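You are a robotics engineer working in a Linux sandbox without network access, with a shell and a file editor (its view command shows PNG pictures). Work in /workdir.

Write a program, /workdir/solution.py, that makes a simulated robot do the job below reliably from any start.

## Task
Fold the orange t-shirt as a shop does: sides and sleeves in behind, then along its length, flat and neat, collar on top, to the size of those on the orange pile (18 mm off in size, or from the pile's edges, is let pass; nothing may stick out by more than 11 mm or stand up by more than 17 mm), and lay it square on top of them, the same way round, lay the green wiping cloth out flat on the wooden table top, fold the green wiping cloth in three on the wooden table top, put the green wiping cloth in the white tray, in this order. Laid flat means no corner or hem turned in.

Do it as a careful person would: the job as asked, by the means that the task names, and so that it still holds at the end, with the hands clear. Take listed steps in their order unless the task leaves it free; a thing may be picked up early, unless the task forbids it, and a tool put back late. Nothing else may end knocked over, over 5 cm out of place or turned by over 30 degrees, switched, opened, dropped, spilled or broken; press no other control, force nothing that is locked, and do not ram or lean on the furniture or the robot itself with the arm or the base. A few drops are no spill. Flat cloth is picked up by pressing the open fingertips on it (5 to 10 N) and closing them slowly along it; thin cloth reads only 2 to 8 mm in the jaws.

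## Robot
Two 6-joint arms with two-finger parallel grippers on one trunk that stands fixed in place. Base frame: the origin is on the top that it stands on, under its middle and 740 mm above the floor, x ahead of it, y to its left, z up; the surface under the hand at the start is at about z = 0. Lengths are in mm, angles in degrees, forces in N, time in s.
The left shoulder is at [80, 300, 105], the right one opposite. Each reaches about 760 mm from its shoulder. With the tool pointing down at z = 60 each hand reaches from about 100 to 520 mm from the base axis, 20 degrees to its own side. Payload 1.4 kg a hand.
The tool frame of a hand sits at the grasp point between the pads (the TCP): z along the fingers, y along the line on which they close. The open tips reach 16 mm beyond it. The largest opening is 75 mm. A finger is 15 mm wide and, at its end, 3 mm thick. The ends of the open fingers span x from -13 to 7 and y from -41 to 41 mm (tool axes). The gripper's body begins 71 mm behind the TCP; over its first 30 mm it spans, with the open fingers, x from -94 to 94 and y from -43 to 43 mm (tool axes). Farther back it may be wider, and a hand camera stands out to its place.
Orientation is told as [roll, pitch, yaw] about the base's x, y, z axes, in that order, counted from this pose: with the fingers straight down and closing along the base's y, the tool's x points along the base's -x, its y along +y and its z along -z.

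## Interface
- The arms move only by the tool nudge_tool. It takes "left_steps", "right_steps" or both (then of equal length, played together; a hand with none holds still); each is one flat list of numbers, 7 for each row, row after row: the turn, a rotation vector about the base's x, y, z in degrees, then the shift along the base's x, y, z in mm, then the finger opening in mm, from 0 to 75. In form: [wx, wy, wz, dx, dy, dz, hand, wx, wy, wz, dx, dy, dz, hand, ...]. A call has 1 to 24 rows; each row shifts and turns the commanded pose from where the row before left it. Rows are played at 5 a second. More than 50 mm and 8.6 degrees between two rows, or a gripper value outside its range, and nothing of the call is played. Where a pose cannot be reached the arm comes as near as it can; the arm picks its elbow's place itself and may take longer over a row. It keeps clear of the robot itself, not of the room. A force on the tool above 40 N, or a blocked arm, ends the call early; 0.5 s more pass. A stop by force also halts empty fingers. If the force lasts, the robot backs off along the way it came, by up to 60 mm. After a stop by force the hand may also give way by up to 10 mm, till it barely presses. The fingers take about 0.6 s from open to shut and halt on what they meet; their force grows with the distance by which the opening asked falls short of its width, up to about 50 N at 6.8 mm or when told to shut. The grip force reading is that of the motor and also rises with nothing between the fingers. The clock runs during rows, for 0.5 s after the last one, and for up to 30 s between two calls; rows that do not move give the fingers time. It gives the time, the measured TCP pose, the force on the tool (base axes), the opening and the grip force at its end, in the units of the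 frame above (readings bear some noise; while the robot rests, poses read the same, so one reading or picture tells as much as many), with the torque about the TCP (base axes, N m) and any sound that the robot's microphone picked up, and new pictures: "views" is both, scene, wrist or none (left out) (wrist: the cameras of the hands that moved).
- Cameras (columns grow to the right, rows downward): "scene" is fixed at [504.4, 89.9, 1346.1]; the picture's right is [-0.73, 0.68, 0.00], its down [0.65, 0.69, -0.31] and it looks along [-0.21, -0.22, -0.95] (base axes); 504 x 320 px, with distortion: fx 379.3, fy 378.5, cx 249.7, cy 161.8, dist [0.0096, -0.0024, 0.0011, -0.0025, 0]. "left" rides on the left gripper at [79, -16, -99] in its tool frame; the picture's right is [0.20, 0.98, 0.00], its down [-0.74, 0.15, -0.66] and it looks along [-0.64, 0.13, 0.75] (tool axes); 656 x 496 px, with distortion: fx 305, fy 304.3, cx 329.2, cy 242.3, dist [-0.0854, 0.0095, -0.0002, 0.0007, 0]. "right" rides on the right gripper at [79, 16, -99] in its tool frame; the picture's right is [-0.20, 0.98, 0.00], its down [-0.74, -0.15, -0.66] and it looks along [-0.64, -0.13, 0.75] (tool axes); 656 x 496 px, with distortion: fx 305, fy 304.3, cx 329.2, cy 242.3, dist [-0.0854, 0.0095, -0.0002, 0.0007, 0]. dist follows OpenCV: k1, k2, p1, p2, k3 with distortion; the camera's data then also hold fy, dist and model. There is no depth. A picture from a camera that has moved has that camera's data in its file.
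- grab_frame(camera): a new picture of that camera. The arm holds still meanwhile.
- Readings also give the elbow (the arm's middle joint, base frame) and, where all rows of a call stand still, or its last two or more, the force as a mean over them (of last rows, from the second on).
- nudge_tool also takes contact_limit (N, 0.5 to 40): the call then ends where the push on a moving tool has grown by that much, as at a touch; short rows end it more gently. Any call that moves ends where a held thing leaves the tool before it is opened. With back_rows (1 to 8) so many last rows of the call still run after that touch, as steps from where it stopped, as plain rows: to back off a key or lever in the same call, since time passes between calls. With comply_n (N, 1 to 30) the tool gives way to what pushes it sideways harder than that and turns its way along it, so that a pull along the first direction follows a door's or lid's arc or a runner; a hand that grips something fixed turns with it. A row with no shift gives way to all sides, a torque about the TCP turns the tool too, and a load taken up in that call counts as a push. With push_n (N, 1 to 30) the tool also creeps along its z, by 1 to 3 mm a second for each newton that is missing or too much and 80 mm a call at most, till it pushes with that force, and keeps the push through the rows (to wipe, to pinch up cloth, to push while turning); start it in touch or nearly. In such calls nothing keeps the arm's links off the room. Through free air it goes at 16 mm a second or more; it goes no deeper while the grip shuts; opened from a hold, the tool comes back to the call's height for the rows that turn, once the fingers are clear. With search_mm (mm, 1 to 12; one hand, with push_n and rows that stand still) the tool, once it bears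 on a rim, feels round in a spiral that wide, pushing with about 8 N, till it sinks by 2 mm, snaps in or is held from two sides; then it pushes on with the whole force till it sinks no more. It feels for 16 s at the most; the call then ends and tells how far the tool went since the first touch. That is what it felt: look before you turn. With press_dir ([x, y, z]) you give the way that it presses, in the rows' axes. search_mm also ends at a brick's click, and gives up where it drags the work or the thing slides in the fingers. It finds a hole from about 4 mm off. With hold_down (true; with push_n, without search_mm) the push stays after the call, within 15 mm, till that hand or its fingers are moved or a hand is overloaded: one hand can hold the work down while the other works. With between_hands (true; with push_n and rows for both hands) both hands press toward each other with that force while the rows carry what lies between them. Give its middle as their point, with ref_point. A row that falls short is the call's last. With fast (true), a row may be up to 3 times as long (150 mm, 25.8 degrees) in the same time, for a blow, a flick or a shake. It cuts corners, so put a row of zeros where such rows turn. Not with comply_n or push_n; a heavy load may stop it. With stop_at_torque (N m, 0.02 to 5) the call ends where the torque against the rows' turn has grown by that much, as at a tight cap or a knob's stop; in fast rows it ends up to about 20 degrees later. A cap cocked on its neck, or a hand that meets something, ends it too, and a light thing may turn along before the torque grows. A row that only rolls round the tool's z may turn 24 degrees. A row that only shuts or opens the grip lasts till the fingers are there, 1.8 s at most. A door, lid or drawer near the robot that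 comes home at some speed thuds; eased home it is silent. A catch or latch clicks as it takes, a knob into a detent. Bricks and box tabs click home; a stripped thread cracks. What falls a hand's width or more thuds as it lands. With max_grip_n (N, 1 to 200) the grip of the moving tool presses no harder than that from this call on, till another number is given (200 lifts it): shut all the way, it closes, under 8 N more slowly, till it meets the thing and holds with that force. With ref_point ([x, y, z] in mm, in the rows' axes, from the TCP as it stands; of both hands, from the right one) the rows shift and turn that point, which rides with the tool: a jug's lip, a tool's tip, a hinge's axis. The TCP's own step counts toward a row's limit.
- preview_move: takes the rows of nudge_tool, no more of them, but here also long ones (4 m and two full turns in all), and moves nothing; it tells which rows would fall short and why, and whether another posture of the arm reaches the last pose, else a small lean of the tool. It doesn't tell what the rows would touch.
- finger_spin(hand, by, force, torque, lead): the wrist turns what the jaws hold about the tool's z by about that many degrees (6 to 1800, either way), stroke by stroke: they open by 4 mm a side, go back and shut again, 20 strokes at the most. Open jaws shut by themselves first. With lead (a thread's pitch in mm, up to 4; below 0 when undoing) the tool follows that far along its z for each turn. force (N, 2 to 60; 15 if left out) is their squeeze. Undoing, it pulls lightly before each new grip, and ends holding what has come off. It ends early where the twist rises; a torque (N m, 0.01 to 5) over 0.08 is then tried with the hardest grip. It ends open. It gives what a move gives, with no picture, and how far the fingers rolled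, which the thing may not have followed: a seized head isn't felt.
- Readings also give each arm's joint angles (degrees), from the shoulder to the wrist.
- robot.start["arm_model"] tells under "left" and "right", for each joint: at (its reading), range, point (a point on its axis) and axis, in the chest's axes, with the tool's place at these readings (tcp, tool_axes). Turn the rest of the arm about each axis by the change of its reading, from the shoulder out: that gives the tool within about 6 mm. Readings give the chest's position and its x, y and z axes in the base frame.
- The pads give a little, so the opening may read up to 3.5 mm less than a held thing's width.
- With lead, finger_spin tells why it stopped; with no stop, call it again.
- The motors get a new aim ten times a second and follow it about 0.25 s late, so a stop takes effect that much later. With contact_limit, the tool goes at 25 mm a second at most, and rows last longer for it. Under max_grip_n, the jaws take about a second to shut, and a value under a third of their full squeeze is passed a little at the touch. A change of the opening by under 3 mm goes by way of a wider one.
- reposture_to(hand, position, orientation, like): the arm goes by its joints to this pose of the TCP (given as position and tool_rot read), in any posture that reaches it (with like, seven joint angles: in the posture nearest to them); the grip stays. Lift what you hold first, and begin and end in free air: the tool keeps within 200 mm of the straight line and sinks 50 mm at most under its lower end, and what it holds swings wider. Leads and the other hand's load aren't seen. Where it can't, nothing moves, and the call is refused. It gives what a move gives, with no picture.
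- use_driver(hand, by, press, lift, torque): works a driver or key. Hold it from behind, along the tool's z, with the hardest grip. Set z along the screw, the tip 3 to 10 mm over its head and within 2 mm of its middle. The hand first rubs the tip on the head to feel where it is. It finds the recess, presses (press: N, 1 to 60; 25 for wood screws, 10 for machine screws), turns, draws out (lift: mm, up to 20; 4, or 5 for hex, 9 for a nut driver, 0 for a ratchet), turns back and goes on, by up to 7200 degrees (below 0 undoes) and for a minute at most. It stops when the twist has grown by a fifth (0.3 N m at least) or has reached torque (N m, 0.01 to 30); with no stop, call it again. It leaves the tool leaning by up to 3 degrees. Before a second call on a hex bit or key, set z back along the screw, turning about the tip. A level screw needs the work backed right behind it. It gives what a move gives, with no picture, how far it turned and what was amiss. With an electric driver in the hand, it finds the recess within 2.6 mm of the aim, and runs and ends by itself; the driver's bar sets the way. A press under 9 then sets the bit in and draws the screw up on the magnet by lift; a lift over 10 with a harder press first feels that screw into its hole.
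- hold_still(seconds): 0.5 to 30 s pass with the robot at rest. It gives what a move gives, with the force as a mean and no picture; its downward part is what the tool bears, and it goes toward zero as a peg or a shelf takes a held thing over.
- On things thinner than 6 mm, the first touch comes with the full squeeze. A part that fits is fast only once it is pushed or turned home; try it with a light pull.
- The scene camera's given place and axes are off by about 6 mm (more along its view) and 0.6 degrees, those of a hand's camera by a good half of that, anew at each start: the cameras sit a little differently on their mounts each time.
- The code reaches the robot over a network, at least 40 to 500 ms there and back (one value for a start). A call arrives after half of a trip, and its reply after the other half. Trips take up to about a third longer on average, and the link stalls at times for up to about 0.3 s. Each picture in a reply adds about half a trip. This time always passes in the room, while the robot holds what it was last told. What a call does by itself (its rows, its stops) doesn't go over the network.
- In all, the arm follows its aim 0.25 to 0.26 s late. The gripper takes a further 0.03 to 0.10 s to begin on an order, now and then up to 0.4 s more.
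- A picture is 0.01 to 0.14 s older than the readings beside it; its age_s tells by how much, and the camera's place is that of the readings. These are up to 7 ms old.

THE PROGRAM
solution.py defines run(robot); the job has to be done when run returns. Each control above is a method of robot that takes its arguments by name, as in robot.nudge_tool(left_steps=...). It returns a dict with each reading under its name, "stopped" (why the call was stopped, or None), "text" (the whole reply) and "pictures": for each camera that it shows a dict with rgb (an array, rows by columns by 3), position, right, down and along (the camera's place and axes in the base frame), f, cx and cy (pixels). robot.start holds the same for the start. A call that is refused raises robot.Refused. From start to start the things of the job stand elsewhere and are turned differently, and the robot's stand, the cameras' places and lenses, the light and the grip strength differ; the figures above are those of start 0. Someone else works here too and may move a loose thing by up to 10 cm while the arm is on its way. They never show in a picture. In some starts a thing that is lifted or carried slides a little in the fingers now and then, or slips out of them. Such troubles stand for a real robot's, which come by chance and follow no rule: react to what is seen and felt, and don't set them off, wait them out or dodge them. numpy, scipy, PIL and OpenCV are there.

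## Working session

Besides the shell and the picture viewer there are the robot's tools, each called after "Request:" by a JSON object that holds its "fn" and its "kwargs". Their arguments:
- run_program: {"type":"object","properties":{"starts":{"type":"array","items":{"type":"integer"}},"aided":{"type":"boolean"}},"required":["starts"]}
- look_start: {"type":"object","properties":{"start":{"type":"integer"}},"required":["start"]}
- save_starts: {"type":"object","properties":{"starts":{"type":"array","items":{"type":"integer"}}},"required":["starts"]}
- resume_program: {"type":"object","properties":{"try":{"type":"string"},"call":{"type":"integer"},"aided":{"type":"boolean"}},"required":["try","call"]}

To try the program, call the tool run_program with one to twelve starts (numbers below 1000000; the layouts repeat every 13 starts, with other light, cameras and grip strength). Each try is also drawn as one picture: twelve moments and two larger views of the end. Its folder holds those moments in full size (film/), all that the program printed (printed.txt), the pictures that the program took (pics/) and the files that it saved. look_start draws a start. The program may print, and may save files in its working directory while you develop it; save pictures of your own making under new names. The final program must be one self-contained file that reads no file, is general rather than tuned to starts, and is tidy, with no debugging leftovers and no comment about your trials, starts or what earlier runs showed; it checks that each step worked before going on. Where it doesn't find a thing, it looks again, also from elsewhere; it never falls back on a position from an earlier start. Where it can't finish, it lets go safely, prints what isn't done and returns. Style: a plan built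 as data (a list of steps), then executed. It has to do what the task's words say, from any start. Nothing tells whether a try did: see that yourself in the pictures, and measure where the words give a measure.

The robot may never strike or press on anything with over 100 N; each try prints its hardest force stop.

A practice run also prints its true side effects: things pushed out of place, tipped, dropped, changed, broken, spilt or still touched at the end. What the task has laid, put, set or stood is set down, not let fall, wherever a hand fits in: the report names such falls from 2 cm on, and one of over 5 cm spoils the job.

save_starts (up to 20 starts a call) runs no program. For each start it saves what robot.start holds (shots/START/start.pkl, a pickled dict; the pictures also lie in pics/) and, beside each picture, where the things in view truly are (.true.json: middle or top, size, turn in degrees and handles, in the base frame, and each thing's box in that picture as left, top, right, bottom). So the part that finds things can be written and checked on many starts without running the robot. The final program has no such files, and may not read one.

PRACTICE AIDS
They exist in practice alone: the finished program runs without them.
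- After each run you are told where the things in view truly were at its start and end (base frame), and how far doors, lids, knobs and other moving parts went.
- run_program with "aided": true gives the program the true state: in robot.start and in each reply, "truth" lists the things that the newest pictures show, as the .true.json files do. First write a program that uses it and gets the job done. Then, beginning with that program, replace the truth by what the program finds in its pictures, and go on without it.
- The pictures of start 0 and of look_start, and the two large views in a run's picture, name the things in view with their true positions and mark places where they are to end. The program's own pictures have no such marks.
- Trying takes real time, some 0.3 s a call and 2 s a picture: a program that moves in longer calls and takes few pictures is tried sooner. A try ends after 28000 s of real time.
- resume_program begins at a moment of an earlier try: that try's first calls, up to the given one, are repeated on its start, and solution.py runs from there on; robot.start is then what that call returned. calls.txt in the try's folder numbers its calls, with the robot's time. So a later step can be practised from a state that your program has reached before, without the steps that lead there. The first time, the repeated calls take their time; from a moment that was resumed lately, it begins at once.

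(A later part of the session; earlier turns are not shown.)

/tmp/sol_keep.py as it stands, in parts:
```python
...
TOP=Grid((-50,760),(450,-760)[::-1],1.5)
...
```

Request:
{"fn": "run_program", "kwargs": {"starts": [0,2,4,5,10,7,12,3,6,9,1,11], "aided": true}}

```text
start 0: the program ran to its end; ended at 648 s after 440 calls; force stops 0; side effects: camp tee is still touched; wiper is still touched; picture: runs/022_start0/film.png
truly, at the start (base frame, mm): orange t-shirt middle [423.0, -229.0, 2.0], its own corners (two of the hem, then the upper outer ends) [[686.0, -51.0, 2.0], [679.0, -416.0, 3.0], [291.0, -501.0, 3.0], [301.0, 48.0, 3.0]], the middle of its top edge [199.0, -225.0, 2.0], 100% lying open; green wiping cloth middle [230.0, -614.0, 20.0], its own corners [[243.0, -724.0, 3.0], [199.0, -675.0, 1.0], [108.0, -598.0, 4.0], [307.0, -653.0, 1.0]], 28% lying open; wooden table top top [340.0, -159.0, 0.0], turned 90.0 degrees; wiper tray top [265.0, 266.0, 4.0], turned 76.0 degrees; white tray middle [265.0, 266.0, 13.0], turned 76.0 degrees; folded orange t-shirt middle [554.0, 129.0, 31.0], turned 83.0 degrees; folded orange t-shirt middle [557.0, 143.0, 10.0], turned 80.0 degrees
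truly, at the end (base frame, mm): orange t-shirt middle [575.0, 137.0, 54.0], its own corners (two of the hem, then the upper outer ends) [[451.0, 70.0, 48.0], [453.0, 198.0, 43.0], [599.0, 129.0, 46.0], [567.0, 159.0, 51.0]], the middle of its top edge [470.0, 136.0, 48.0], 27% lying open; green wiping cloth middle [427.0, 84.0, 17.0], its own corners [[413.0, -111.0, 18.0], [536.0, 5.0, 11.0], [377.0, 252.0, 1.0], [437.0, 108.0, 23.0]], 50% lying open; wiper tray top [265.0, 266.0, 4.0], turned 76.0 degrees; folded orange t-shirt middle [561.0, 126.0, 31.0], turned 82.0 degrees; folded orange t-shirt middle [560.0, 142.0, 10.0], turned 79.0 degrees; white tray middle [265.0, 266.0, 13.0], turned 76.0 degrees
Setback in the step 'lay the green cloth out flat': left hand out of reach, approached as far as the arm can: row 1 (row 1: the arm would meet the robot's body; short by 29.0 mm and 10.0 degrees)

start 2: the program ran to its end; ended at 633 s after 421 calls; force stops 1, the hardest at 40 N; side effects: wiper is still touched; picture: runs/022_start2/film.png
truly, at the start (base frame, mm): orange t-shirt middle [441.0, -249.0, 2.0], its own corners (two of the hem, then the upper outer ends) [[701.0, -67.0, 2.0], [701.0, -431.0, 3.0], [314.0, -524.0, 3.0], [314.0, 26.0, 3.0]], the middle of its top edge [217.0, -249.0, 2.0], 100% lying open; green wiping cloth middle [171.0, -631.0, 16.0], its own corners [[224.0, -726.0, 1.0], [159.0, -712.0, 1.0], [66.0, -648.0, 1.0], [236.0, -661.0, 3.0]], 27% lying open; wooden table top top [340.0, -159.0, 0.0], turned 90.0 degrees; wiper tray top [258.0, 222.0, 4.0], turned 109.0 degrees; white tray middle [258.0, 222.0, 13.0], turned 109.0 degrees; folded orange t-shirt middle [573.0, 213.0, 31.0], turned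 93.0 degrees; folded orange t-shirt middle [573.0, 219.0, 10.0], turned 91.0 degrees
truly, at the end (base frame, mm): orange t-shirt middle [587.0, 266.0, 46.0], its own corners (two of the hem, then the upper outer ends) [[471.0, 158.0, 48.0], [444.0, 295.0, 36.0], [583.0, 259.0, 46.0], [585.0, 306.0, 60.0]], the middle of its top edge [498.0, 247.0, 47.0], 30% lying open; green wiping cloth middle [307.0, -502.0, 13.0], its own corners [[253.0, -390.0, 10.0], [285.0, -424.0, 10.0], [308.0, -394.0, 1.0], [271.0, -457.0, 4.0]], 25% lying open; wooden table top top [340.0, -159.0, 0.0], turned 90.0 degrees; wiper tray top [258.0, 222.0, 4.0], turned 109.0 degrees; white tray middle [258.0, 222.0, 13.0], turned 109.0 degrees; folded orange t-shirt middle [573.0, 213.0, 31.0], turned 93.0 degrees
Setback in the step 'lay the green cloth out flat': the cloth is not where it was seen
Setback in the step 'lay the green cloth out flat': stopped in row 7 (left hand): the force on the tool passed its limit at 40 N (the readings are from after the stop); the commanded pose is now the measured one
Setback in the step 'lay the green cloth out flat': the cloth is not where it was seen
Setback in the step 'lay the green cloth out flat': the cloth is not where it was seen
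Setback in the step 'lay the green cloth out flat': the cloth slipped from the fingers

start 4: the program ran to its end; ended at 696 s after 415 calls; force stops 0; side effects: none; picture: runs/022_start4/film.png
truly, at the start (base frame, mm): orange t-shirt middle [441.0, -249.0, 2.0], its own corners (two of the hem, then the upper outer ends) [[701.0, -67.0, 2.0], [701.0, -431.0, 3.0], [314.0, -524.0, 3.0], [314.0, 26.0, 3.0]], the middle of its top edge [217.0, -249.0, 2.0], 100% lying open; green wiping cloth middle [200.0, -637.0, 19.0], its own corners [[201.0, -751.0, 8.0], [160.0, -697.0, 1.0], [101.0, -624.0, 1.0], [304.0, -678.0, 1.0]], 27% lying open; wooden table top top [340.0, -159.0, 0.0], turned 90.0 degrees; wiper tray top [267.0, 240.0, 4.0], turned -77.0 degrees; white tray middle [267.0, 240.0, 13.0], turned -77.0 degrees; folded orange t-shirt middle [566.0, 133.0, 31.0], turned 94.0 degrees; folded orange t-shirt middle [566.0, 139.0, 10.0], turned 91.0 degrees
truly, at the end (base frame, mm): orange t-shirt middle [581.0, 137.0, 53.0], its own corners (two of the hem, then the upper outer ends) [[480.0, 61.0, 43.0], [451.0, 215.0, 47.0], [580.0, 113.0, 46.0], [547.0, 157.0, 51.0]], the middle of its top edge [493.0, 103.0, 57.0], 28% lying open; green wiping cloth middle [223.0, -230.0, 19.0], its own corners [[278.0, -247.0, 1.0], [131.0, -279.0, 1.0], [216.0, -164.0, 2.0], [199.0, -208.0, 17.0]], 18% lying open; wooden table top top [340.0, -159.0, 0.0], turned 90.0 degrees; wiper tray top [267.0, 240.0, 4.0], turned -77.0 degrees; white tray middle [267.0, 240.0, 13.0], turned -77.0 degrees
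Setback in the step 'lay the green cloth out flat': right hand out of reach, approached as far as the arm can: row 1 (row 1: the arm would meet the other arm; short by 6.0 mm and 2.0 degrees)
Setback in the step 'lay the green cloth out flat': left hand out of reach, approached as far as the arm can: row 2 (row 2: the arm would meet the other arm; short by 14.0 mm and 2.0 degrees)
Setback in the step 'lay the green cloth out flat': the left hand cannot reach the green cloth's tail
Setback in the step 'lay the green cloth out flat': left hand out of reach, approached as far as the arm can: row 8 (row 8: the arm would meet the other arm; short by 28.0 mm and 3.0 degrees)
Setback in the step 'lay the green cloth out flat': stopped in row 8 (left hand): the arm was blocked (arm near the other arm); the commanded pose is now the measured one
Setback in the step 'lay the green cloth out flat': stopped in row 2 (right hand): the held thing left the tool; the commanded pose is now the measured one

start 5: the program ran to its end; ended at 710 s after 430 calls; force stops 0; side effects: wiper is still touched; picture: runs/022_start5/film.png
truly, at the start (base frame, mm): orange t-shirt middle [441.0, -249.0, 2.0], its own corners (two of the hem, then the upper outer ends) [[701.0, -67.0, 2.0], [701.0, -431.0, 3.0], [314.0, -524.0, 3.0], [314.0, 26.0, 3.0]], the middle of its top edge [217.0, -249.0, 2.0], 100% lying open; green wiping cloth middle [137.0, -631.0, 19.0], its own corners [[176.0, -738.0, 6.0], [123.0, -707.0, 1.0], [35.0, -634.0, 1.0], [247.0, -623.0, 1.0]], 27% lying open; wooden table top top [340.0, -159.0, 0.0], turned 90.0 degrees; wiper tray top [290.0, 226.0, 4.0], turned 90.0 degrees; white tray middle [290.0, 226.0, 13.0], turned 90.0 degrees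; folded orange t-shirt middle [556.0, 151.0, 31.0], turned 104.0 degrees; folded orange t-shirt middle [554.0, 153.0, 10.0], turned 101.0 degrees
truly, at the end (base frame, mm): orange t-shirt middle [569.0, 187.0, 50.0], its own corners (two of the hem, then the upper outer ends) [[473.0, 95.0, 51.0], [437.0, 237.0, 32.0], [592.0, 183.0, 46.0], [593.0, 201.0, 54.0]], the middle of its top edge [451.0, 166.0, 49.0], 27% lying open; green wiping cloth middle [492.0, -235.0, 4.0], its own corners [[373.0, -390.0, 22.0], [333.0, -173.0, 12.0], [637.0, -63.0, 6.0], [697.0, -293.0, 4.0]], 90% lying open; wooden table top top [340.0, -159.0, 0.0], turned 90.0 degrees; wiper tray top [290.0, 226.0, 4.0], turned 90.0 degrees; white tray middle [290.0, 226.0, 13.0], turned 90.0 degrees; folded orange t-shirt middle [556.0, 151.0, 31.0], turned 104.0 degrees
Setback in the step 'lay the green cloth out flat': stopped in row 12 (left hand): the arm was blocked (arm near the other arm); the commanded pose is now the measured one
Setback in the step 'lay the green cloth out flat': right hand out of reach, approached as far as the arm can: row 13 (row 13: the arm would meet the other arm; short by 11.0 mm and 5.0 degrees)
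Setback in the step 'lay the green cloth out flat': right hand out of reach, approached as far as the arm can: row 9 (row 9: the arm would meet the other arm; short by 15.0 mm and 6.0 degrees)
Setback in the step 'lay the green cloth out flat': left hand out of reach, approached as far as the arm can: row 13 (row 13: the arm would meet the other arm; short by 5.0 mm and 0.0 degrees)

start 10: the program ran to its end; ended at 710 s after 418 calls; force stops 0; side effects: none; picture: runs/022_start10/film.png
truly, at the start (base frame, mm): orange t-shirt middle [441.0, -249.0, 2.0], its own corners (two of the hem, then the upper outer ends) [[701.0, -67.0, 2.0], [701.0, -431.0, 3.0], [314.0, -524.0, 3.0], [314.0, 26.0, 3.0]], the middle of its top edge [217.0, -249.0, 2.0], 100% lying open; green wiping cloth middle [175.0, -628.0, 16.0], its own corners [[197.0, -733.0, 1.0], [140.0, -693.0, 1.0], [45.0, -611.0, 1.0], [254.0, -658.0, 1.0]], 30% lying open; wooden table top top [340.0, -159.0, 0.0], turned 90.0 degrees; wiper tray top [290.0, 226.0, 4.0], turned 90.0 degrees; white tray middle [290.0, 226.0, 13.0], turned 90.0 degrees; folded orange t-shirt middle [552.0, 226.0, 31.0], turned 97.0 degrees; folded orange t-shirt middle [550.0, 230.0, 10.0], turned 94.0 degrees
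truly, at the end (base frame, mm): orange t-shirt middle [566.0, 228.0, 54.0], its own corners (two of the hem, then the upper outer ends) [[471.0, 149.0, 45.0], [449.0, 303.0, 47.0], [583.0, 230.0, 46.0], [562.0, 235.0, 62.0]], the middle of its top edge [448.0, 208.0, 48.0], 28% lying open; green wiping cloth middle [431.0, -303.0, 5.0], its own corners [[473.0, -85.0, 16.0], [302.0, -228.0, 1.0], [535.0, -477.0, 6.0], [339.0, -394.0, 10.0]], 58% lying open; wooden table top top [340.0, -159.0, 0.0], turned 90.0 degrees; wiper tray top [290.0, 226.0, 4.0], turned 90.0 degrees; folded orange t-shirt middle [552.0, 226.0, 31.0], turned 97.0 degrees; white tray middle [290.0, 226.0, 13.0], turned 90.0 degrees
Setback in the step 'lay the green cloth out flat': stopped in row 6 (right hand): the held thing left the tool; the commanded pose is now the measured one
Setback in the step 'lay the green cloth out flat': right hand out of reach, approached as far as the arm can: row 3 (row 3: the arm would meet the other arm; short by 4.0 mm and 2.0 degrees)
Setback in the step 'lay the green cloth out flat': left hand out of reach, approached as far as the arm can: row 12 (row 12: the arm would meet the other arm; short by 10.0 mm and 1.0 degrees)

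start 7: the program ran to its end; ended at 157 s after 114 calls; force stops 4, the hardest at 40 N; side effects: none; picture: runs/022_start7/film.png
truly, at the start (base frame, mm): orange t-shirt middle [441.0, -249.0, 2.0], its own corners (two of the hem, then the upper outer ends) [[701.0, -67.0, 2.0], [701.0, -431.0, 3.0], [314.0, -524.0, 3.0], [314.0, 26.0, 3.0]], the middle of its top edge [217.0, -249.0, 2.0], 100% lying open; green wiping cloth middle [178.0, -642.0, 19.0], its own corners [[216.0, -750.0, 1.0], [147.0, -708.0, 1.0], [57.0, -626.0, 1.0], [262.0, -684.0, 1.0]], 28% lying open; wooden table top top [340.0, -159.0, 0.0], turned 90.0 degrees; wiper tray top [290.0, 226.0, 4.0], turned 90.0 degrees; white tray middle [290.0, 226.0, 13.0], turned 90.0 degrees; folded orange t-shirt middle [574.0, 187.0, 31.0], turned 94.0 degrees; folded orange t-shirt middle [573.0, 193.0, 10.0], turned 91.0 degrees
truly, at the end (base frame, mm): orange t-shirt middle [459.0, -164.0, 13.0], its own corners (two of the hem, then the upper outer ends) [[362.0, -258.0, 7.0], [347.0, -159.0, 10.0], [455.0, -204.0, 5.0], [412.0, -112.0, 26.0]], the middle of its top edge [350.0, -180.0, 26.0], 25% lying open; green wiping cloth middle [178.0, -642.0, 19.0], its own corners [[216.0, -750.0, 1.0], [147.0, -708.0, 1.0], [57.0, -626.0, 1.0], [262.0, -684.0, 1.0]], 28% lying open; wooden table top top [340.0, -159.0, 0.0], turned 90.0 degrees; wiper tray top [290.0, 226.0, 4.0], turned 90.0 degrees; white tray middle [290.0, 226.0, 13.0], turned 90.0 degrees; folded orange t-shirt middle [574.0, 187.0, 31.0], turned 94.0 degrees; folded orange t-shirt middle [573.0, 193.0, 10.0], turned 91.0 degrees
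Setback in the step 'lay the shirt on the pile': the fingers shut on nothing

start 12: the program ran to its end; ended at 622 s after 308 calls; force stops 1, the hardest at 40 N; side effects: wiper is still touched; picture: runs/022_start12/film.png
truly, at the start (base frame, mm): orange t-shirt middle [423.0, -234.0, 2.0], its own corners (two of the hem, then the upper outer ends) [[685.0, -55.0, 2.0], [680.0, -420.0, 3.0], [292.0, -507.0, 3.0], [300.0, 42.0, 3.0]], the middle of its top edge [199.0, -231.0, 2.0], 100% lying open; green wiping cloth middle [190.0, -632.0, 21.0], its own corners [[202.0, -729.0, 6.0], [130.0, -676.0, 1.0], [81.0, -585.0, 1.0], [255.0, -700.0, 1.0]], 23% lying open; wooden table top top [340.0, -159.0, 0.0], turned 90.0 degrees; wiper tray top [290.0, 226.0, 4.0], turned 90.0 degrees; white tray middle [290.0, 226.0, 13.0], turned 90.0 degrees; folded orange t-shirt middle [547.0, 225.0, 31.0], turned 93.0 degrees; folded orange t-shirt middle [547.0, 232.0, 10.0], turned 91.0 degrees
truly, at the end (base frame, mm): orange t-shirt middle [556.0, 242.0, 52.0], its own corners (two of the hem, then the upper outer ends) [[449.0, 164.0, 44.0], [440.0, 322.0, 43.0], [576.0, 226.0, 46.0], [541.0, 273.0, 55.0]], the middle of its top edge [435.0, 235.0, 49.0], 28% lying open; green wiping cloth middle [568.0, -164.0, 6.0], its own corners [[628.0, -31.0, 13.0], [654.0, -230.0, 1.0], [397.0, -273.0, 5.0], [433.0, -162.0, 24.0]], 52% lying open; wooden table top top [340.0, -159.0, 0.0], turned 90.0 degrees; wiper tray top [290.0, 226.0, 4.0], turned 90.0 degrees; folded orange t-shirt middle [547.0, 225.0, 31.0], turned 93.0 degrees; white tray middle [290.0, 226.0, 13.0], turned 90.0 degrees

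start 3: the program ran to its end; ended at 1019 s after 662 calls; force stops 0; side effects: camp tee on the floor; picture: runs/022_start3/film.png
truly, at the start (base frame, mm): orange t-shirt middle [391.0, -249.0, 2.0], its own corners (two of the hem, then the upper outer ends) [[651.0, -67.0, 2.0], [651.0, -431.0, 3.0], [264.0, -524.0, 3.0], [264.0, 26.0, 3.0]], the middle of its top edge [167.0, -249.0, 2.0], 100% lying open; green wiping cloth middle [98.0, -620.0, 20.0], its own corners [[127.0, -715.0, 5.0], [67.0, -678.0, 1.0], [-25.0, -602.0, 4.0], [180.0, -660.0, 1.0]], 23% lying open; wooden table top top [290.0, -159.0, 0.0], turned 90.0 degrees; wiper tray top [240.0, 226.0, 4.0], turned 90.0 degrees; white tray middle [240.0, 226.0, 13.0], turned 90.0 degrees; folded orange t-shirt middle [515.0, 91.0, 31.0], turned 91.0 degrees; folded orange t-shirt middle [518.0, 99.0, 10.0], turned 89.0 degrees
truly, at the end (base frame, mm): orange t-shirt middle [848.0, -240.0, -720.0], its own corners (two of the hem, then the upper outer ends) [[909.0, -200.0, -739.0], [930.0, -311.0, -738.0], [807.0, -330.0, -739.0], [828.0, -123.0, -739.0]], the middle of its top edge [692.0, -294.0, -722.0], 30% lying open; green wiping cloth middle [456.0, -284.0, 5.0], its own corners [[412.0, -498.0, 1.0], [559.0, -433.0, 9.0], [454.0, -83.0, 1.0], [311.0, -125.0, 1.0]], 69% lying open; wooden table top top [290.0, -159.0, 0.0], turned 90.0 degrees; wiper tray top [240.0, 226.0, 4.0], turned 90.0 degrees; folded orange t-shirt middle [515.0, 91.0, 31.0], turned 91.0 degrees; folded orange t-shirt middle [518.0, 99.0, 10.0], turned 89.0 degrees; white tray middle [240.0, 226.0, 13.0], turned 90.0 degrees

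start 6: the program ran to its end; ended at 977 s after 592 calls; force stops 0; side effects: camp tee on the floor; wiper is still touched; picture: runs/022_start6/film.png
truly, at the start (base frame, mm): orange t-shirt middle [441.0, -249.0, 2.0], its own corners (two of the hem, then the upper outer ends) [[701.0, -67.0, 2.0], [701.0, -431.0, 3.0], [314.0, -524.0, 3.0], [314.0, 26.0, 3.0]], the middle of its top edge [217.0, -249.0, 2.0], 100% lying open; green wiping cloth middle [216.0, -639.0, 17.0], its own corners [[221.0, -756.0, 8.0], [186.0, -708.0, 1.0], [104.0, -635.0, 1.0], [313.0, -668.0, 2.0]], 30% lying open; wooden table top top [340.0, -159.0, 0.0], turned 90.0 degrees; wiper tray top [251.0, 267.0, 4.0], turned -92.0 degrees; white tray middle [251.0, 267.0, 13.0], turned -92.0 degrees; folded orange t-shirt middle [524.0, 190.0, 31.0], turned 86.0 degrees; folded orange t-shirt middle [526.0, 201.0, 10.0], turned 84.0 degrees
truly, at the end (base frame, mm): green wiping cloth middle [368.0, -219.0, 5.0], its own corners [[277.0, -123.0, 15.0], [353.0, -341.0, 24.0], [455.0, -329.0, 1.0], [390.0, -84.0, 5.0]], 33% lying open; wooden table top top [340.0, -159.0, 0.0], turned 90.0 degrees; folded orange t-shirt middle [524.0, 190.0, 31.0], turned 86.0 degrees; white tray middle [251.0, 267.0, 13.0], turned -92.0 degrees; folded orange t-shirt middle [526.0, 201.0, 10.0], turned 84.0 degrees
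Setback in the step 'lay the green cloth out flat': right hand out of reach, approached as far as the arm can: row 13 (row 13: the arm would meet the other arm; short by 14.0 mm and 2.0 degrees)
Setback in the step 'lay the green cloth out flat': left hand out of reach, approached as far as the arm can: row 15 (row 15: the arm can't take that pose from this posture; short by 10.0 mm and 0.0 degrees)
Setback in the step 'put the green cloth in the tray': the place for the cloth is not where it was seen
Setback in the step 'put the green cloth in the tray': the place for the cloth is not where it was seen

start 9: the program ran to its end; ended at 1028 s after 651 calls; force stops 2, the hardest at 40 N; side effects: camp tee on the floor; picture: runs/022_start9/film.png
truly, at the start (base frame, mm): orange t-shirt middle [391.0, -249.0, 2.0], its own corners (two of the hem, then the upper outer ends) [[651.0, -67.0, 2.0], [651.0, -431.0, 3.0], [264.0, -524.0, 3.0], [264.0, 26.0, 3.0]], the middle of its top edge [167.0, -249.0, 2.0], 100% lying open; green wiping cloth middle [108.0, -633.0, 19.0], its own corners [[140.0, -733.0, 1.0], [83.0, -700.0, 1.0], [9.0, -638.0, 3.0], [177.0, -663.0, 3.0]], 27% lying open; wooden table top top [290.0, -159.0, 0.0], turned 90.0 degrees; wiper tray top [240.0, 226.0, 4.0], turned 90.0 degrees; folded orange t-shirt middle [502.0, 145.0, 31.0], turned 99.0 degrees; white tray middle [240.0, 226.0, 13.0], turned 90.0 degrees; folded orange t-shirt middle [499.0, 147.0, 10.0], turned 97.0 degrees
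truly, at the end (base frame, mm): orange t-shirt middle [833.0, -247.0, -722.0], its own corners (two of the hem, then the upper outer ends) [[931.0, -299.0, -738.0], [926.0, -366.0, -738.0], [851.0, -410.0, -739.0], [887.0, -171.0, -739.0]], the middle of its top edge [673.0, -287.0, -736.0], 30% lying open; green wiping cloth middle [418.0, -236.0, 4.0], its own corners [[290.0, -395.0, 1.0], [253.0, -165.0, 1.0], [584.0, -93.0, 9.0], [620.0, -269.0, 1.0]], 82% lying open; wooden table top top [290.0, -159.0, 0.0], turned 90.0 degrees; wiper tray top [240.0, 226.0, 4.0], turned 90.0 degrees; white tray middle [240.0, 226.0, 13.0], turned 90.0 degrees; folded orange t-shirt middle [501.0, 146.0, 31.0], turned 100.0 degrees; folded orange t-shirt middle [499.0, 147.0, 10.0], turned 97.0 degrees
Setback in the step 'lay the green cloth out flat': the cloth slipped from the fingers
Setback in the step 'put the green cloth in the tray': the place for the cloth is not where it was seen
Setback in the step 'put the green cloth in the tray': the place for the cloth is not where it was seen
Setback in the step 'put the green cloth in the tray': the place for the cloth is not where it was seen
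Setback in the step 'put the green cloth in the tray': the place for the cloth is not where it was seen
Setback in the step 'put the green cloth in the tray': the place for the cloth is not where it was seen

start 1: the program ran to its end; ended at 991 s after 627 calls; force stops 2, the hardest at 40 N; side effects: camp tee on the floor; wiper is still touched; picture: runs/022_start1/film.png
truly, at the start (base frame, mm): orange t-shirt middle [441.0, -249.0, 2.0], its own corners (two of the hem, then the upper outer ends) [[701.0, -67.0, 2.0], [701.0, -431.0, 3.0], [314.0, -524.0, 3.0], [314.0, 26.0, 3.0]], the middle of its top edge [217.0, -249.0, 2.0], 100% lying open; green wiping cloth middle [142.0, -624.0, 16.0], its own corners [[146.0, -738.0, 1.0], [97.0, -679.0, 1.0], [15.0, -573.0, 1.0], [222.0, -669.0, 1.0]], 29% lying open; wooden table top top [340.0, -159.0, 0.0], turned 90.0 degrees; wiper tray top [258.0, 216.0, 4.0], turned -89.0 degrees; white tray middle [258.0, 216.0, 13.0], turned -89.0 degrees; folded orange t-shirt middle [523.0, 164.0, 31.0], turned 100.0 degrees; folded orange t-shirt middle [520.0, 165.0, 10.0], turned 97.0 degrees
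truly, at the end (base frame, mm): orange t-shirt middle [762.0, -243.0, -717.0], its own corners (two of the hem, then the upper outer ends) [[775.0, -267.0, -738.0], [746.0, -426.0, -738.0], [645.0, -340.0, -723.0], [677.0, -210.0, -733.0]], the middle of its top edge [690.0, -201.0, -689.0], 26% lying open; green wiping cloth middle [214.0, -333.0, 182.0], its own corners [[189.0, -148.0, 235.0], [211.0, -243.0, 85.0], [247.0, -538.0, 252.0], [232.0, -402.0, 93.0]], 23% lying open; wooden table top top [340.0, -159.0, 0.0], turned 90.0 degrees; wiper tray top [258.0, 216.0, 4.0], turned -89.0 degrees; white tray middle [258.0, 216.0, 13.0], turned -89.0 degrees
Setback in the step 'put the green cloth in the tray': the place for the cloth is not where it was seen
Setback in the step 'put the green cloth in the tray': the place for the cloth is not where it was seen
Setback in the step 'put the green cloth in the tray': the place for the cloth is not where it was seen
Setback in the step 'put the green cloth in the tray': the place for the cloth is not where it was seen
Setback in the step 'put the green cloth in the tray': the place for the cloth is not where it was seen
Setback in the step 'lay the green cloth out flat': right hand out of reach, approached as far as the arm can: row 2 (row 2: joint 4 at its end (1 is at the shoulder); short by 33.0 mm and 8.0 degrees)
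Setback in the step 'lay the green cloth out flat': left hand out of reach, approached as far as the arm can: row 9 (row 9: the arm would meet the other arm; short by 4.0 mm and 0.0 degrees)
Setback in the step 'lay the green cloth out flat': left hand out of reach, approached as far as the arm can: row 2 (row 2: the arm would meet the other arm; short by 42.0 mm and 3.0 degrees)
Setback in the step 'lay the green cloth out flat': the left hand cannot reach the green cloth's tail

start 11: the program ran to its end; ended at 1082 s after 633 calls; force stops 1, the hardest at 40 N; side effects: camp tee on the floor; picture: runs/022_start11/film.png
truly, at the start (base frame, mm): orange t-shirt middle [441.0, -249.0, 2.0], its own corners (two of the hem, then the upper outer ends) [[701.0, -67.0, 2.0], [701.0, -431.0, 3.0], [314.0, -524.0, 3.0], [314.0, 26.0, 3.0]], the middle of its top edge [217.0, -249.0, 2.0], 100% lying open; green wiping cloth middle [232.0, -627.0, 16.0], its own corners [[232.0, -738.0, 1.0], [195.0, -689.0, 1.0], [113.0, -564.0, 1.0], [323.0, -657.0, 4.0]], 30% lying open; wooden table top top [340.0, -159.0, 0.0], turned 90.0 degrees; wiper tray top [290.0, 226.0, 4.0], turned 90.0 degrees; white tray middle [290.0, 226.0, 13.0], turned 90.0 degrees; folded orange t-shirt middle [548.0, 145.0, 31.0], turned 94.0 degrees; folded orange t-shirt middle [547.0, 151.0, 10.0], turned 92.0 degrees
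truly, at the end (base frame, mm): orange t-shirt middle [774.0, -217.0, -722.0], its own corners (two of the hem, then the upper outer ends) [[1017.0, -248.0, -738.0], [772.0, -368.0, -738.0], [556.0, -135.0, -738.0], [886.0, -193.0, -739.0]], the middle of its top edge [680.0, -160.0, -738.0], 41% lying open; green wiping cloth middle [444.0, -269.0, 4.0], its own corners [[326.0, -454.0, 1.0], [570.0, -446.0, 15.0], [472.0, -91.0, 3.0], [357.0, -111.0, 1.0]], 83% lying open; wooden table top top [340.0, -159.0, 0.0], turned 90.0 degrees; wiper tray top [290.0, 226.0, 4.0], turned 90.0 degrees; white tray middle [290.0, 226.0, 13.0], turned 90.0 degrees; folded orange t-shirt middle [548.0, 145.0, 31.0], turned 94.0 degrees; folded orange t-shirt middle [547.0, 151.0, 10.0], turned 92.0 degrees
```

```bash
cd /workdir; for s in 0 2 4 5 10 7 12; do echo == $s $(grep VARIANT runs/022_start$s/log.txt | cut -c1-50); grep -E "^hem" runs/022_start$s/log.txt | cut -c1-80; awk '/STEP fold the shirt along/,/STEP turn/' runs/022_start$s/log.txt | grep TRUTH | tail -1 | cut -c1-220; awk '/STEP lay the shirt/,/LEFT/' runs/022_start$s/log.txt | grep -E "TRUTH|held|MISS|^block|^jaws|^drag|beyond" | sed -E "s/'own_corners.*'lies_open/lo/; s/err\[[^]]*\] rot\[[^]]*\] F\[[^]]*\]//g; s/\[\(\[.*//" | cut -c1-150; done
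```

```text
== 0 VARIANT {'pats': 10}
hem {'left': 26.828035989044565, 'right': -12.3387219327345}
TRUTH 53 72.4 {'centre': [593.0, -133.0, 13.0], 'top_z': 45.0, 'own_corners': [[717.0, -46.0, 7.0], [715.0, -227.0, 11.0], [608.0, -98.0, 5.0], [620.0, -171.0, 11.0]], 'lies_open': 0.28, 'neck': [700.0, -124.0, 6.0]}
block left [544.  133.7  -7.3] gp [-15.4  19.8] [-27.    8.1  -0.1   1.8  -0.3  -0. ] 0.97 
block right [544.  133.7  -7.3] gp [-20.5  10.1] [-28.    6.2   7.1  -2.   -3.3  -1.4] 0.97 
 74 held     t=104.5 |l [ 381.9 -126.4   23.5]  w6.0 |r [ 407.3 -254.1    8. ]  w4.3 
jaws {'left': array([-77.5,  89.3]), 'right': array([-59.7, -79.8])} hang 196
TRUTH 76 107.7 {'centre': [537.0, -170.0, 180.0], 'top_z': 287.0, lo': 0.13, 'neck': [492.0, -181.0, 233.0]}
drag 26
TRUTH 80 111.7 {'centre': [724.0, 102.0, 176.0], 'top_z': 285.0, lo': 0.12, 'neck': [678.0, 108.0, 246.0]}
TRUTH 83 116.9 {'centre': [573.0, 136.0, 56.0], 'top_z': 87.0, lo': 0.27, 'neck': [463.0, 133.0, 47.0]}
TRUTH 88 121.8 {'centre': [573.0, 136.0, 55.0], 'top_z': 82.0, lo': 0.28, 'neck': [463.0, 133.0, 47.0]}
TRUTH 105 147.8 {'centre': [570.0, 133.0, 54.0], 'top_z': 81.0, lo': 0.28, 'neck': [460.0, 130.0, 47.0]}
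TRUTH 109 158.4 {'centre': [572.0, 138.0, 54.0], 'top_z': 90.0, lo': 0.28, 'neck': [464.0, 140.0, 47.0]}
TRUTH 113 166.6 {'centre': [574.0, 137.0, 54.0], 'top_z': 84.0, lo': 0.28, 'neck': [466.0, 139.0, 47.0]}
TRUTH 126 178.8 {'centre': [574.0, 137.0, 54.0], 'top_z': 84.0, lo': 0.28, 'neck': [466.0, 139.0, 47.0]}
beyond the pile 7
== 2 VARIANT {'pats': 20}
hem {'left': None, 'right': -12.120878190813755}
TRUTH 55 75.8 {'centre': [564.0, -157.0, 12.0], 'top_z': 44.0, 'own_corners': [[686.0, -67.0, 7.0], [701.0, -231.0, 12.0], [567.0, -130.0, 5.0], [593.0, -197.0, 16.0]], 'lies_open': 0.28, 'neck': [663.0, -124.0, 6.0]}
block left [568.1 221.    2.2] gp [-6.  27.4] [-22.7   5.6  -0.1   1.3   1.8  -0.7] 1.0 
block right [568.1 221.    2.2] gp [-15.7  15.6] [-28.4   9.4   9.4  -3.   -4.    2.1] 0.92 
 76 held     t=109.3 |l [ 371.8 -132.5   22.9]  w6.5 |r [ 386.9 -247.9    4.9]  w4.7 
jaws {'left': array([-79.8,  91.5]), 'right': array([-62. , -79.5])} hang 201
TRUTH 78 112.3 {'centre': [523.0, -171.0, 176.0], 'top_z': 292.0, lo': 0.11, 'neck': [489.0, -185.0, 247.0]}
drag -22
TRUTH 82 117.3 {'centre': [707.0, 229.0, 133.0], 'top_z': 229.0, lo': 0.1, 'neck': [681.0, 200.0, 208.0]}
TRUTH 86 123.8 {'centre': [593.0, 216.0, 57.0], 'top_z': 93.0, lo': 0.26, 'neck': [497.0, 187.0, 52.0]}
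TRUTH 91 129.1 {'centre': [593.0, 215.0, 56.0], 'top_z': 90.0, lo': 0.28, 'neck': [498.0, 187.0, 48.0]}
TRUTH 108 156.9 {'centre': [586.0, 217.0, 54.0], 'top_z': 88.0, lo': 0.28, 'neck': [489.0, 189.0, 47.0]}
TRUTH 112 168.7 {'centre': [584.0, 266.0, 47.0], 'top_z': 87.0, lo': 0.3, 'neck': [496.0, 247.0, 47.0]}
TRUTH 116 178.6 {'centre': [587.0, 266.0, 46.0], 'top_z': 78.0, lo': 0.3, 'neck': [498.0, 247.0, 47.0]}
TRUTH 129 191.4 {'centre': [587.0, 266.0, 46.0], 'top_z': 78.0, lo': 0.3, 'neck': [498.0, 247.0, 47.0]}
beyond the pile 23
== 4 VARIANT {'pats': 15, 'depth': 32}
hem {'left': 9.8582084045604, 'right': -6.862813585158904}
TRUTH 50 78.9 {'centre': [570.0, -167.0, 13.0], 'top_z': 42.0, 'own_corners': [[674.0, -77.0, 7.0], [705.0, -236.0, 11.0], [568.0, -142.0, 5.0], [615.0, -187.0, 11.0]], 'lies_open': 0.29, 'neck': [679.0, -136.0, 6.0]}
block left [574.4 152.5   1.6] gp [ 8.8 20.1] [-5.7 22.7 -2.1  0.1  0.8  1.5] 1.0 
block right [574.4 152.5   1.6] gp [3.7 9.2] [-1.8 11.4 -3.8  2.7  0.4  0.7] 0.87 
 71 held     t=114.8 |l [ 362.2 -135.1   20. ]  w6.3 |r [ 403.3 -280.7   11. ]  w3.4 
MISS ['right']
 80 held     t=126.3 |r [ 422.5 -268.5   10.4]  w6.5 
jaws {'left': array([-72. ,  88.3]), 'right': array([-48.9, -84.4])} hang 184
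TRUTH 82 129.2 {'centre': [523.0, -177.0, 185.0], 'top_z': 277.0, lo': 0.15, 'neck': [451.0, -190.0, 232.0]}
drag 26
TRUTH 86 134.2 {'centre': [737.0, 148.0, 168.0], 'top_z': 244.0, lo': 0.11, 'neck': [691.0, 147.0, 182.0]}
TRUTH 89 139.9 {'centre': [571.0, 141.0, 55.0], 'top_z': 84.0, lo': 0.26, 'neck': [454.0, 129.0, 60.0]}
TRUTH 94 145.7 {'centre': [571.0, 141.0, 55.0], 'top_z': 78.0, lo': 0.28, 'neck': [453.0, 127.0, 49.0]}
TRUTH 111 175.3 {'centre': [574.0, 138.0, 54.0], 'top_z': 91.0, lo': 0.28, 'neck': [490.0, 101.0, 58.0]}
TRUTH 115 186.3 {'centre': [576.0, 137.0, 54.0], 'top_z': 91.0, lo': 0.28, 'neck': [489.0, 102.0, 57.0]}
TRUTH 119 195.6 {'centre': [581.0, 137.0, 53.0], 'top_z': 90.0, lo': 0.28, 'neck': [493.0, 103.0, 57.0]}
TRUTH 132 210.0 {'centre': [581.0, 137.0, 53.0], 'top_z': 90.0, lo': 0.28, 'neck': [493.0, 103.0, 57.0]}
beyond the pile 13
== 5 VARIANT {'pats': 25, 'back': 34}
hem {'left': -6.014063426695884, 'right': -5.805163336223785}
TRUTH 50 79.0 {'centre': [566.0, -158.0, 12.0], 'top_z': 35.0, 'own_corners': [[651.0, -42.0, 6.0], [699.0, -218.0, 7.0], [558.0, -115.0, 5.0], [613.0, -192.0, 12.0]], 'lies_open': 0.28, 'neck': [675.0, -124.0, 7.0]}
block left [579.6 157.1  10.5] gp [18.8 -0.1] [ 9.4  5.7 -2.9 -0.3  0.1  0.7] 1.0 
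block right [579.6 157.1  10.5] gp [15.3 -5.4] [13.5 -5.5 -3.5  1.1  1.4  2.8] 0.87 
 71 held     t=114.1 |l [350.4 -95.   22.7]  w4.7 |r [ 380.1 -251.8   14. ]  w5.1 
jaws {'left': array([-76.1,  86.7]), 'right': array([-58.2, -86.4])} hang 187
TRUTH 73 117.0 {'centre': [490.0, -174.0, 162.0], 'top_z': 264.0, lo': 0.11, 'neck': [438.0, -170.0, 219.0]}
drag 26
TRUTH 77 122.2 {'centre': [724.0, 190.0, 148.0], 'top_z': 252.0, lo': 0.1, 'neck': [687.0, 182.0, 201.0]}
TRUTH 80 128.1 {'centre': [569.0, 159.0, 55.0], 'top_z': 80.0, lo': 0.27, 'neck': [452.0, 137.0, 50.0]}
TRUTH 85 133.7 {'centre': [569.0, 159.0, 55.0], 'top_z': 80.0, lo': 0.28, 'neck': [452.0, 136.0, 50.0]}
TRUTH 102 163.2 {'centre': [562.0, 160.0, 54.0], 'top_z': 78.0, lo': 0.28, 'neck': [443.0, 137.0, 50.0]}
TRUTH 107 176.9 {'centre': [561.0, 184.0, 51.0], 'top_z': 75.0, lo': 0.28, 'neck': [442.0, 162.0, 50.0]}
TRUTH 111 187.7 {'centre': [569.0, 187.0, 50.0], 'top_z': 73.0, lo': 0.27, 'neck': [451.0, 166.0, 49.0]}
TRUTH 124 201.6 {'centre': [569.0, 187.0, 50.0], 'top_z': 73.0, lo': 0.27, 'neck': [451.0, 166.0, 49.0]}
beyond the pile 37
== 10 VARIANT {'pats': 15}
hem {'left': -19.083446824824563, 'right': -16.2813601751306}
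TRUTH 53 85.5 {'centre': [564.0, -148.0, 13.0], 'top_z': 39.0, 'own_corners': [[647.0, -35.0, 6.0], [702.0, -206.0, 11.0], [563.0, -125.0, 4.0], [609.0, -166.0, 16.0]], 'lies_open': 0.28, 'neck': [671.0, -108.0, 7.0]}
block left [582.3 237.7   5.1] gp [23.7  4.9] [18.1 12.1 -0.7  0.8 -1.4 -2.7] 0.97 
block right [582.3 237.7   5.1] gp [20.4  3.5] [23.4  4.9 -6.6  3.1  0.8  1. ] 0.88 
 74 held     t=122.5 |l [ 347.1 -106.4   18.3]  w6.5 |r [ 387.9 -269.6   10.7]  w3.5 
MISS ['right']
 83 held     t=134.8 |r [ 402.1 -260.7   11.5]  w5.5 
jaws {'left': array([-72.6,  91.4]), 'right': array([-51.9, -83.3])} hang 185
TRUTH 85 137.8 {'centre': [505.0, -171.0, 179.0], 'top_z': 280.0, lo': 0.13, 'neck': [443.0, -183.0, 226.0]}
drag -2
TRUTH 89 143.6 {'centre': [693.0, 252.0, 176.0], 'top_z': 262.0, lo': 0.13, 'neck': [648.0, 242.0, 196.0]}
TRUTH 92 149.6 {'centre': [556.0, 231.0, 57.0], 'top_z': 91.0, lo': 0.27, 'neck': [438.0, 214.0, 54.0]}
TRUTH 97 156.1 {'centre': [557.0, 232.0, 56.0], 'top_z': 82.0, lo': 0.28, 'neck': [439.0, 213.0, 49.0]}
TRUTH 114 185.9 {'centre': [556.0, 228.0, 55.0], 'top_z': 79.0, lo': 0.28, 'neck': [439.0, 208.0, 47.0]}
TRUTH 118 196.9 {'centre': [558.0, 228.0, 54.0], 'top_z': 74.0, lo': 0.28, 'neck': [441.0, 208.0, 47.0]}
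TRUTH 122 205.9 {'centre': [566.0, 228.0, 54.0], 'top_z': 73.0, lo': 0.28, 'neck': [448.0, 208.0, 48.0]}
TRUTH 135 221.4 {'centre': [566.0, 228.0, 54.0], 'top_z': 73.0, lo': 0.28, 'neck': [448.0, 208.0, 48.0]}
beyond the pile 9
== 7 VARIANT {'pats': 20, 'touch': Touch(outside=12, th
hem {'left': -8.788576432091759, 'right': -15.120673568722367}
TRUTH 50 74.5 {'centre': [562.0, -151.0, 13.0], 'top_z': 44.0, 'own_corners': [[643.0, -32.0, 6.0], [701.0, -201.0, 9.0], [558.0, -111.0, 5.0], [612.0, -198.0, 25.0]], 'lies_open': 0.27, 'neck': [673.0, -120.0, 7.0]}
block left [588.3 183.6   2.1] gp [1.  7.4] [ 6.9  2.5  3.9  4.2 -0.4  1.6] 0.98 
block right [588.3 183.6   2.1] gp [ 1.2 12.4] [11.5  3.6 -5.1  2.8  0.7  2.4] 0.81 
 71 held     t=108.4 |l [358.6 -98.9  13.8]  w2.5 |r [ 406.2 -251.    10.3]  w6.7 
MISS ['left']
 80 held     t=118.6 |l [ 363.1 -105.7   14.6]  w2.5 
MISS ['left']
 95 held     t=135.6 |l [ 373.4 -110.4   12.8]  w0.1 
MISS ['left']
110 held     t=151.2 |l [ 378.1 -124.9   13.5]  w0.0 
MISS ['left']
== 12 VARIANT {'pats': 10, 'skews': (30, -40)}
hem {'left': 5.613978593059471, 'right': -1.981592762422963}
TRUTH 53 98.3 {'centre': [565.0, -149.0, 13.0], 'top_z': 42.0, 'own_corners': [[666.0, -52.0, 6.0], [690.0, -229.0, 7.0], [543.0, -129.0, 5.0], [614.0, -179.0, 14.0]], 'lies_open': 0.28, 'neck': [683.0, -130.0, 8.0]}
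block left [554.  236.4   2.8] gp [8.9 2.9] [-7.8  2.4 -0.4  1.1 -0.4  3.1] 0.96 
block right [554.  236.4   2.8] gp [ 4.3 -6. ] [-1.2 -3.8 -5.4  1.1  1.6  1.1] 0.84 
 81 held     t=151.0 |l [374.6 -99.   19.5]  w4.1 |r [ 399.8 -252.6   13.9]  w4.1 
MISS ['left', 'right']
 93 held     t=167.3 |l [ 382.3 -110.4   17.9]  w7.1 |r [ 411.  -244.    12.8]  w4.4 
jaws {'left': array([-62.7,  87.6]), 'right': array([-54.8, -84.1])} hang 180
TRUTH 95 170.3 {'centre': [522.0, -163.0, 172.0], 'top_z': 263.0, lo': 0.13, 'neck': [448.0, -172.0, 199.0]}
drag 14
TRUTH 99 177.2 {'centre': [701.0, 258.0, 161.0], 'top_z': 244.0, lo': 0.12, 'neck': [659.0, 253.0, 159.0]}
TRUTH 102 184.1 {'centre': [549.0, 237.0, 55.0], 'top_z': 89.0, lo': 0.26, 'neck': [427.0, 229.0, 49.0]}
TRUTH 108 193.4 {'centre': [549.0, 238.0, 54.0], 'top_z': 73.0, lo': 0.28, 'neck': [426.0, 230.0, 49.0]}
TRUTH 125 227.5 {'centre': [549.0, 237.0, 53.0], 'top_z': 73.0, lo': 0.28, 'neck': [427.0, 229.0, 49.0]}
TRUTH 129 239.2 {'centre': [551.0, 241.0, 53.0], 'top_z': 70.0, lo': 0.28, 'neck': [429.0, 234.0, 49.0]}
TRUTH 133 249.3 {'centre': [556.0, 242.0, 52.0], 'top_z': 70.0, lo': 0.28, 'neck': [435.0, 235.0, 49.0]}
TRUTH 147 270.0 {'centre': [556.0, 242.0, 52.0], 'top_z': 70.0, lo': 0.28, 'neck': [435.0, 235.0, 49.0]}
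beyond the pile 13
```

```bash
cd /workdir && python3 - <<'EOF'
from PIL import Image, ImageDraw
import glob,re,numpy as np
rows=[]
S={0:88,2:91,4:94,5:85,10:97,12:108}
W=Image.new('RGB',(6*250,250+3*190))
for k,(s,n) in enumerate(S.items()):
    im=Image.open(f'runs/022_start{s}/top_{n:03d}_s.png'); print(im.size)
    P={0:(554,129),2:(573,213),4:(566,133),5:(556,151),10:(552,226),12:(547,225)}[s]
    # TOP grid x -50..760, y -760..450, 1.5mm
    col=(450-P[1]-5)/1.5; row=(760-P[0]-10)/1.5
    W.paste(im.crop((int(col-115),int(row-115),int(col+115),int(row+115))).resize((250,250),Image.LANCZOS),(250*k,0))
    for j,t in enumerate(('piletop','pilenear','pileside')):
        f=sorted(glob.glob(f'runs/022_start{s}/w_*_{t}.png'))[0]
        im=Image.open(f).rotate(180); a=np.array(im).astype(int); m=(a[...,0]>a[...,2]*2.2)&(a[...,0]>a[...,1]*1.5)&(a[...,0]>50)
        ys,xs=np.nonzero(m); cx,cy=np.median(xs),np.median(ys)
        W.paste(im.crop((cx-160,cy-122,cx+160,cy+122)).resize((250,190),Image.LANCZOS).point(lambda v:int(255*(v/255)**.75)),(250*k,250+190*j))
W.save('v/a.png')
EOF
```

```text
(806, 540)
(806, 540)
(806, 540)
(806, 540)
(806, 540)
(806, 540)
```

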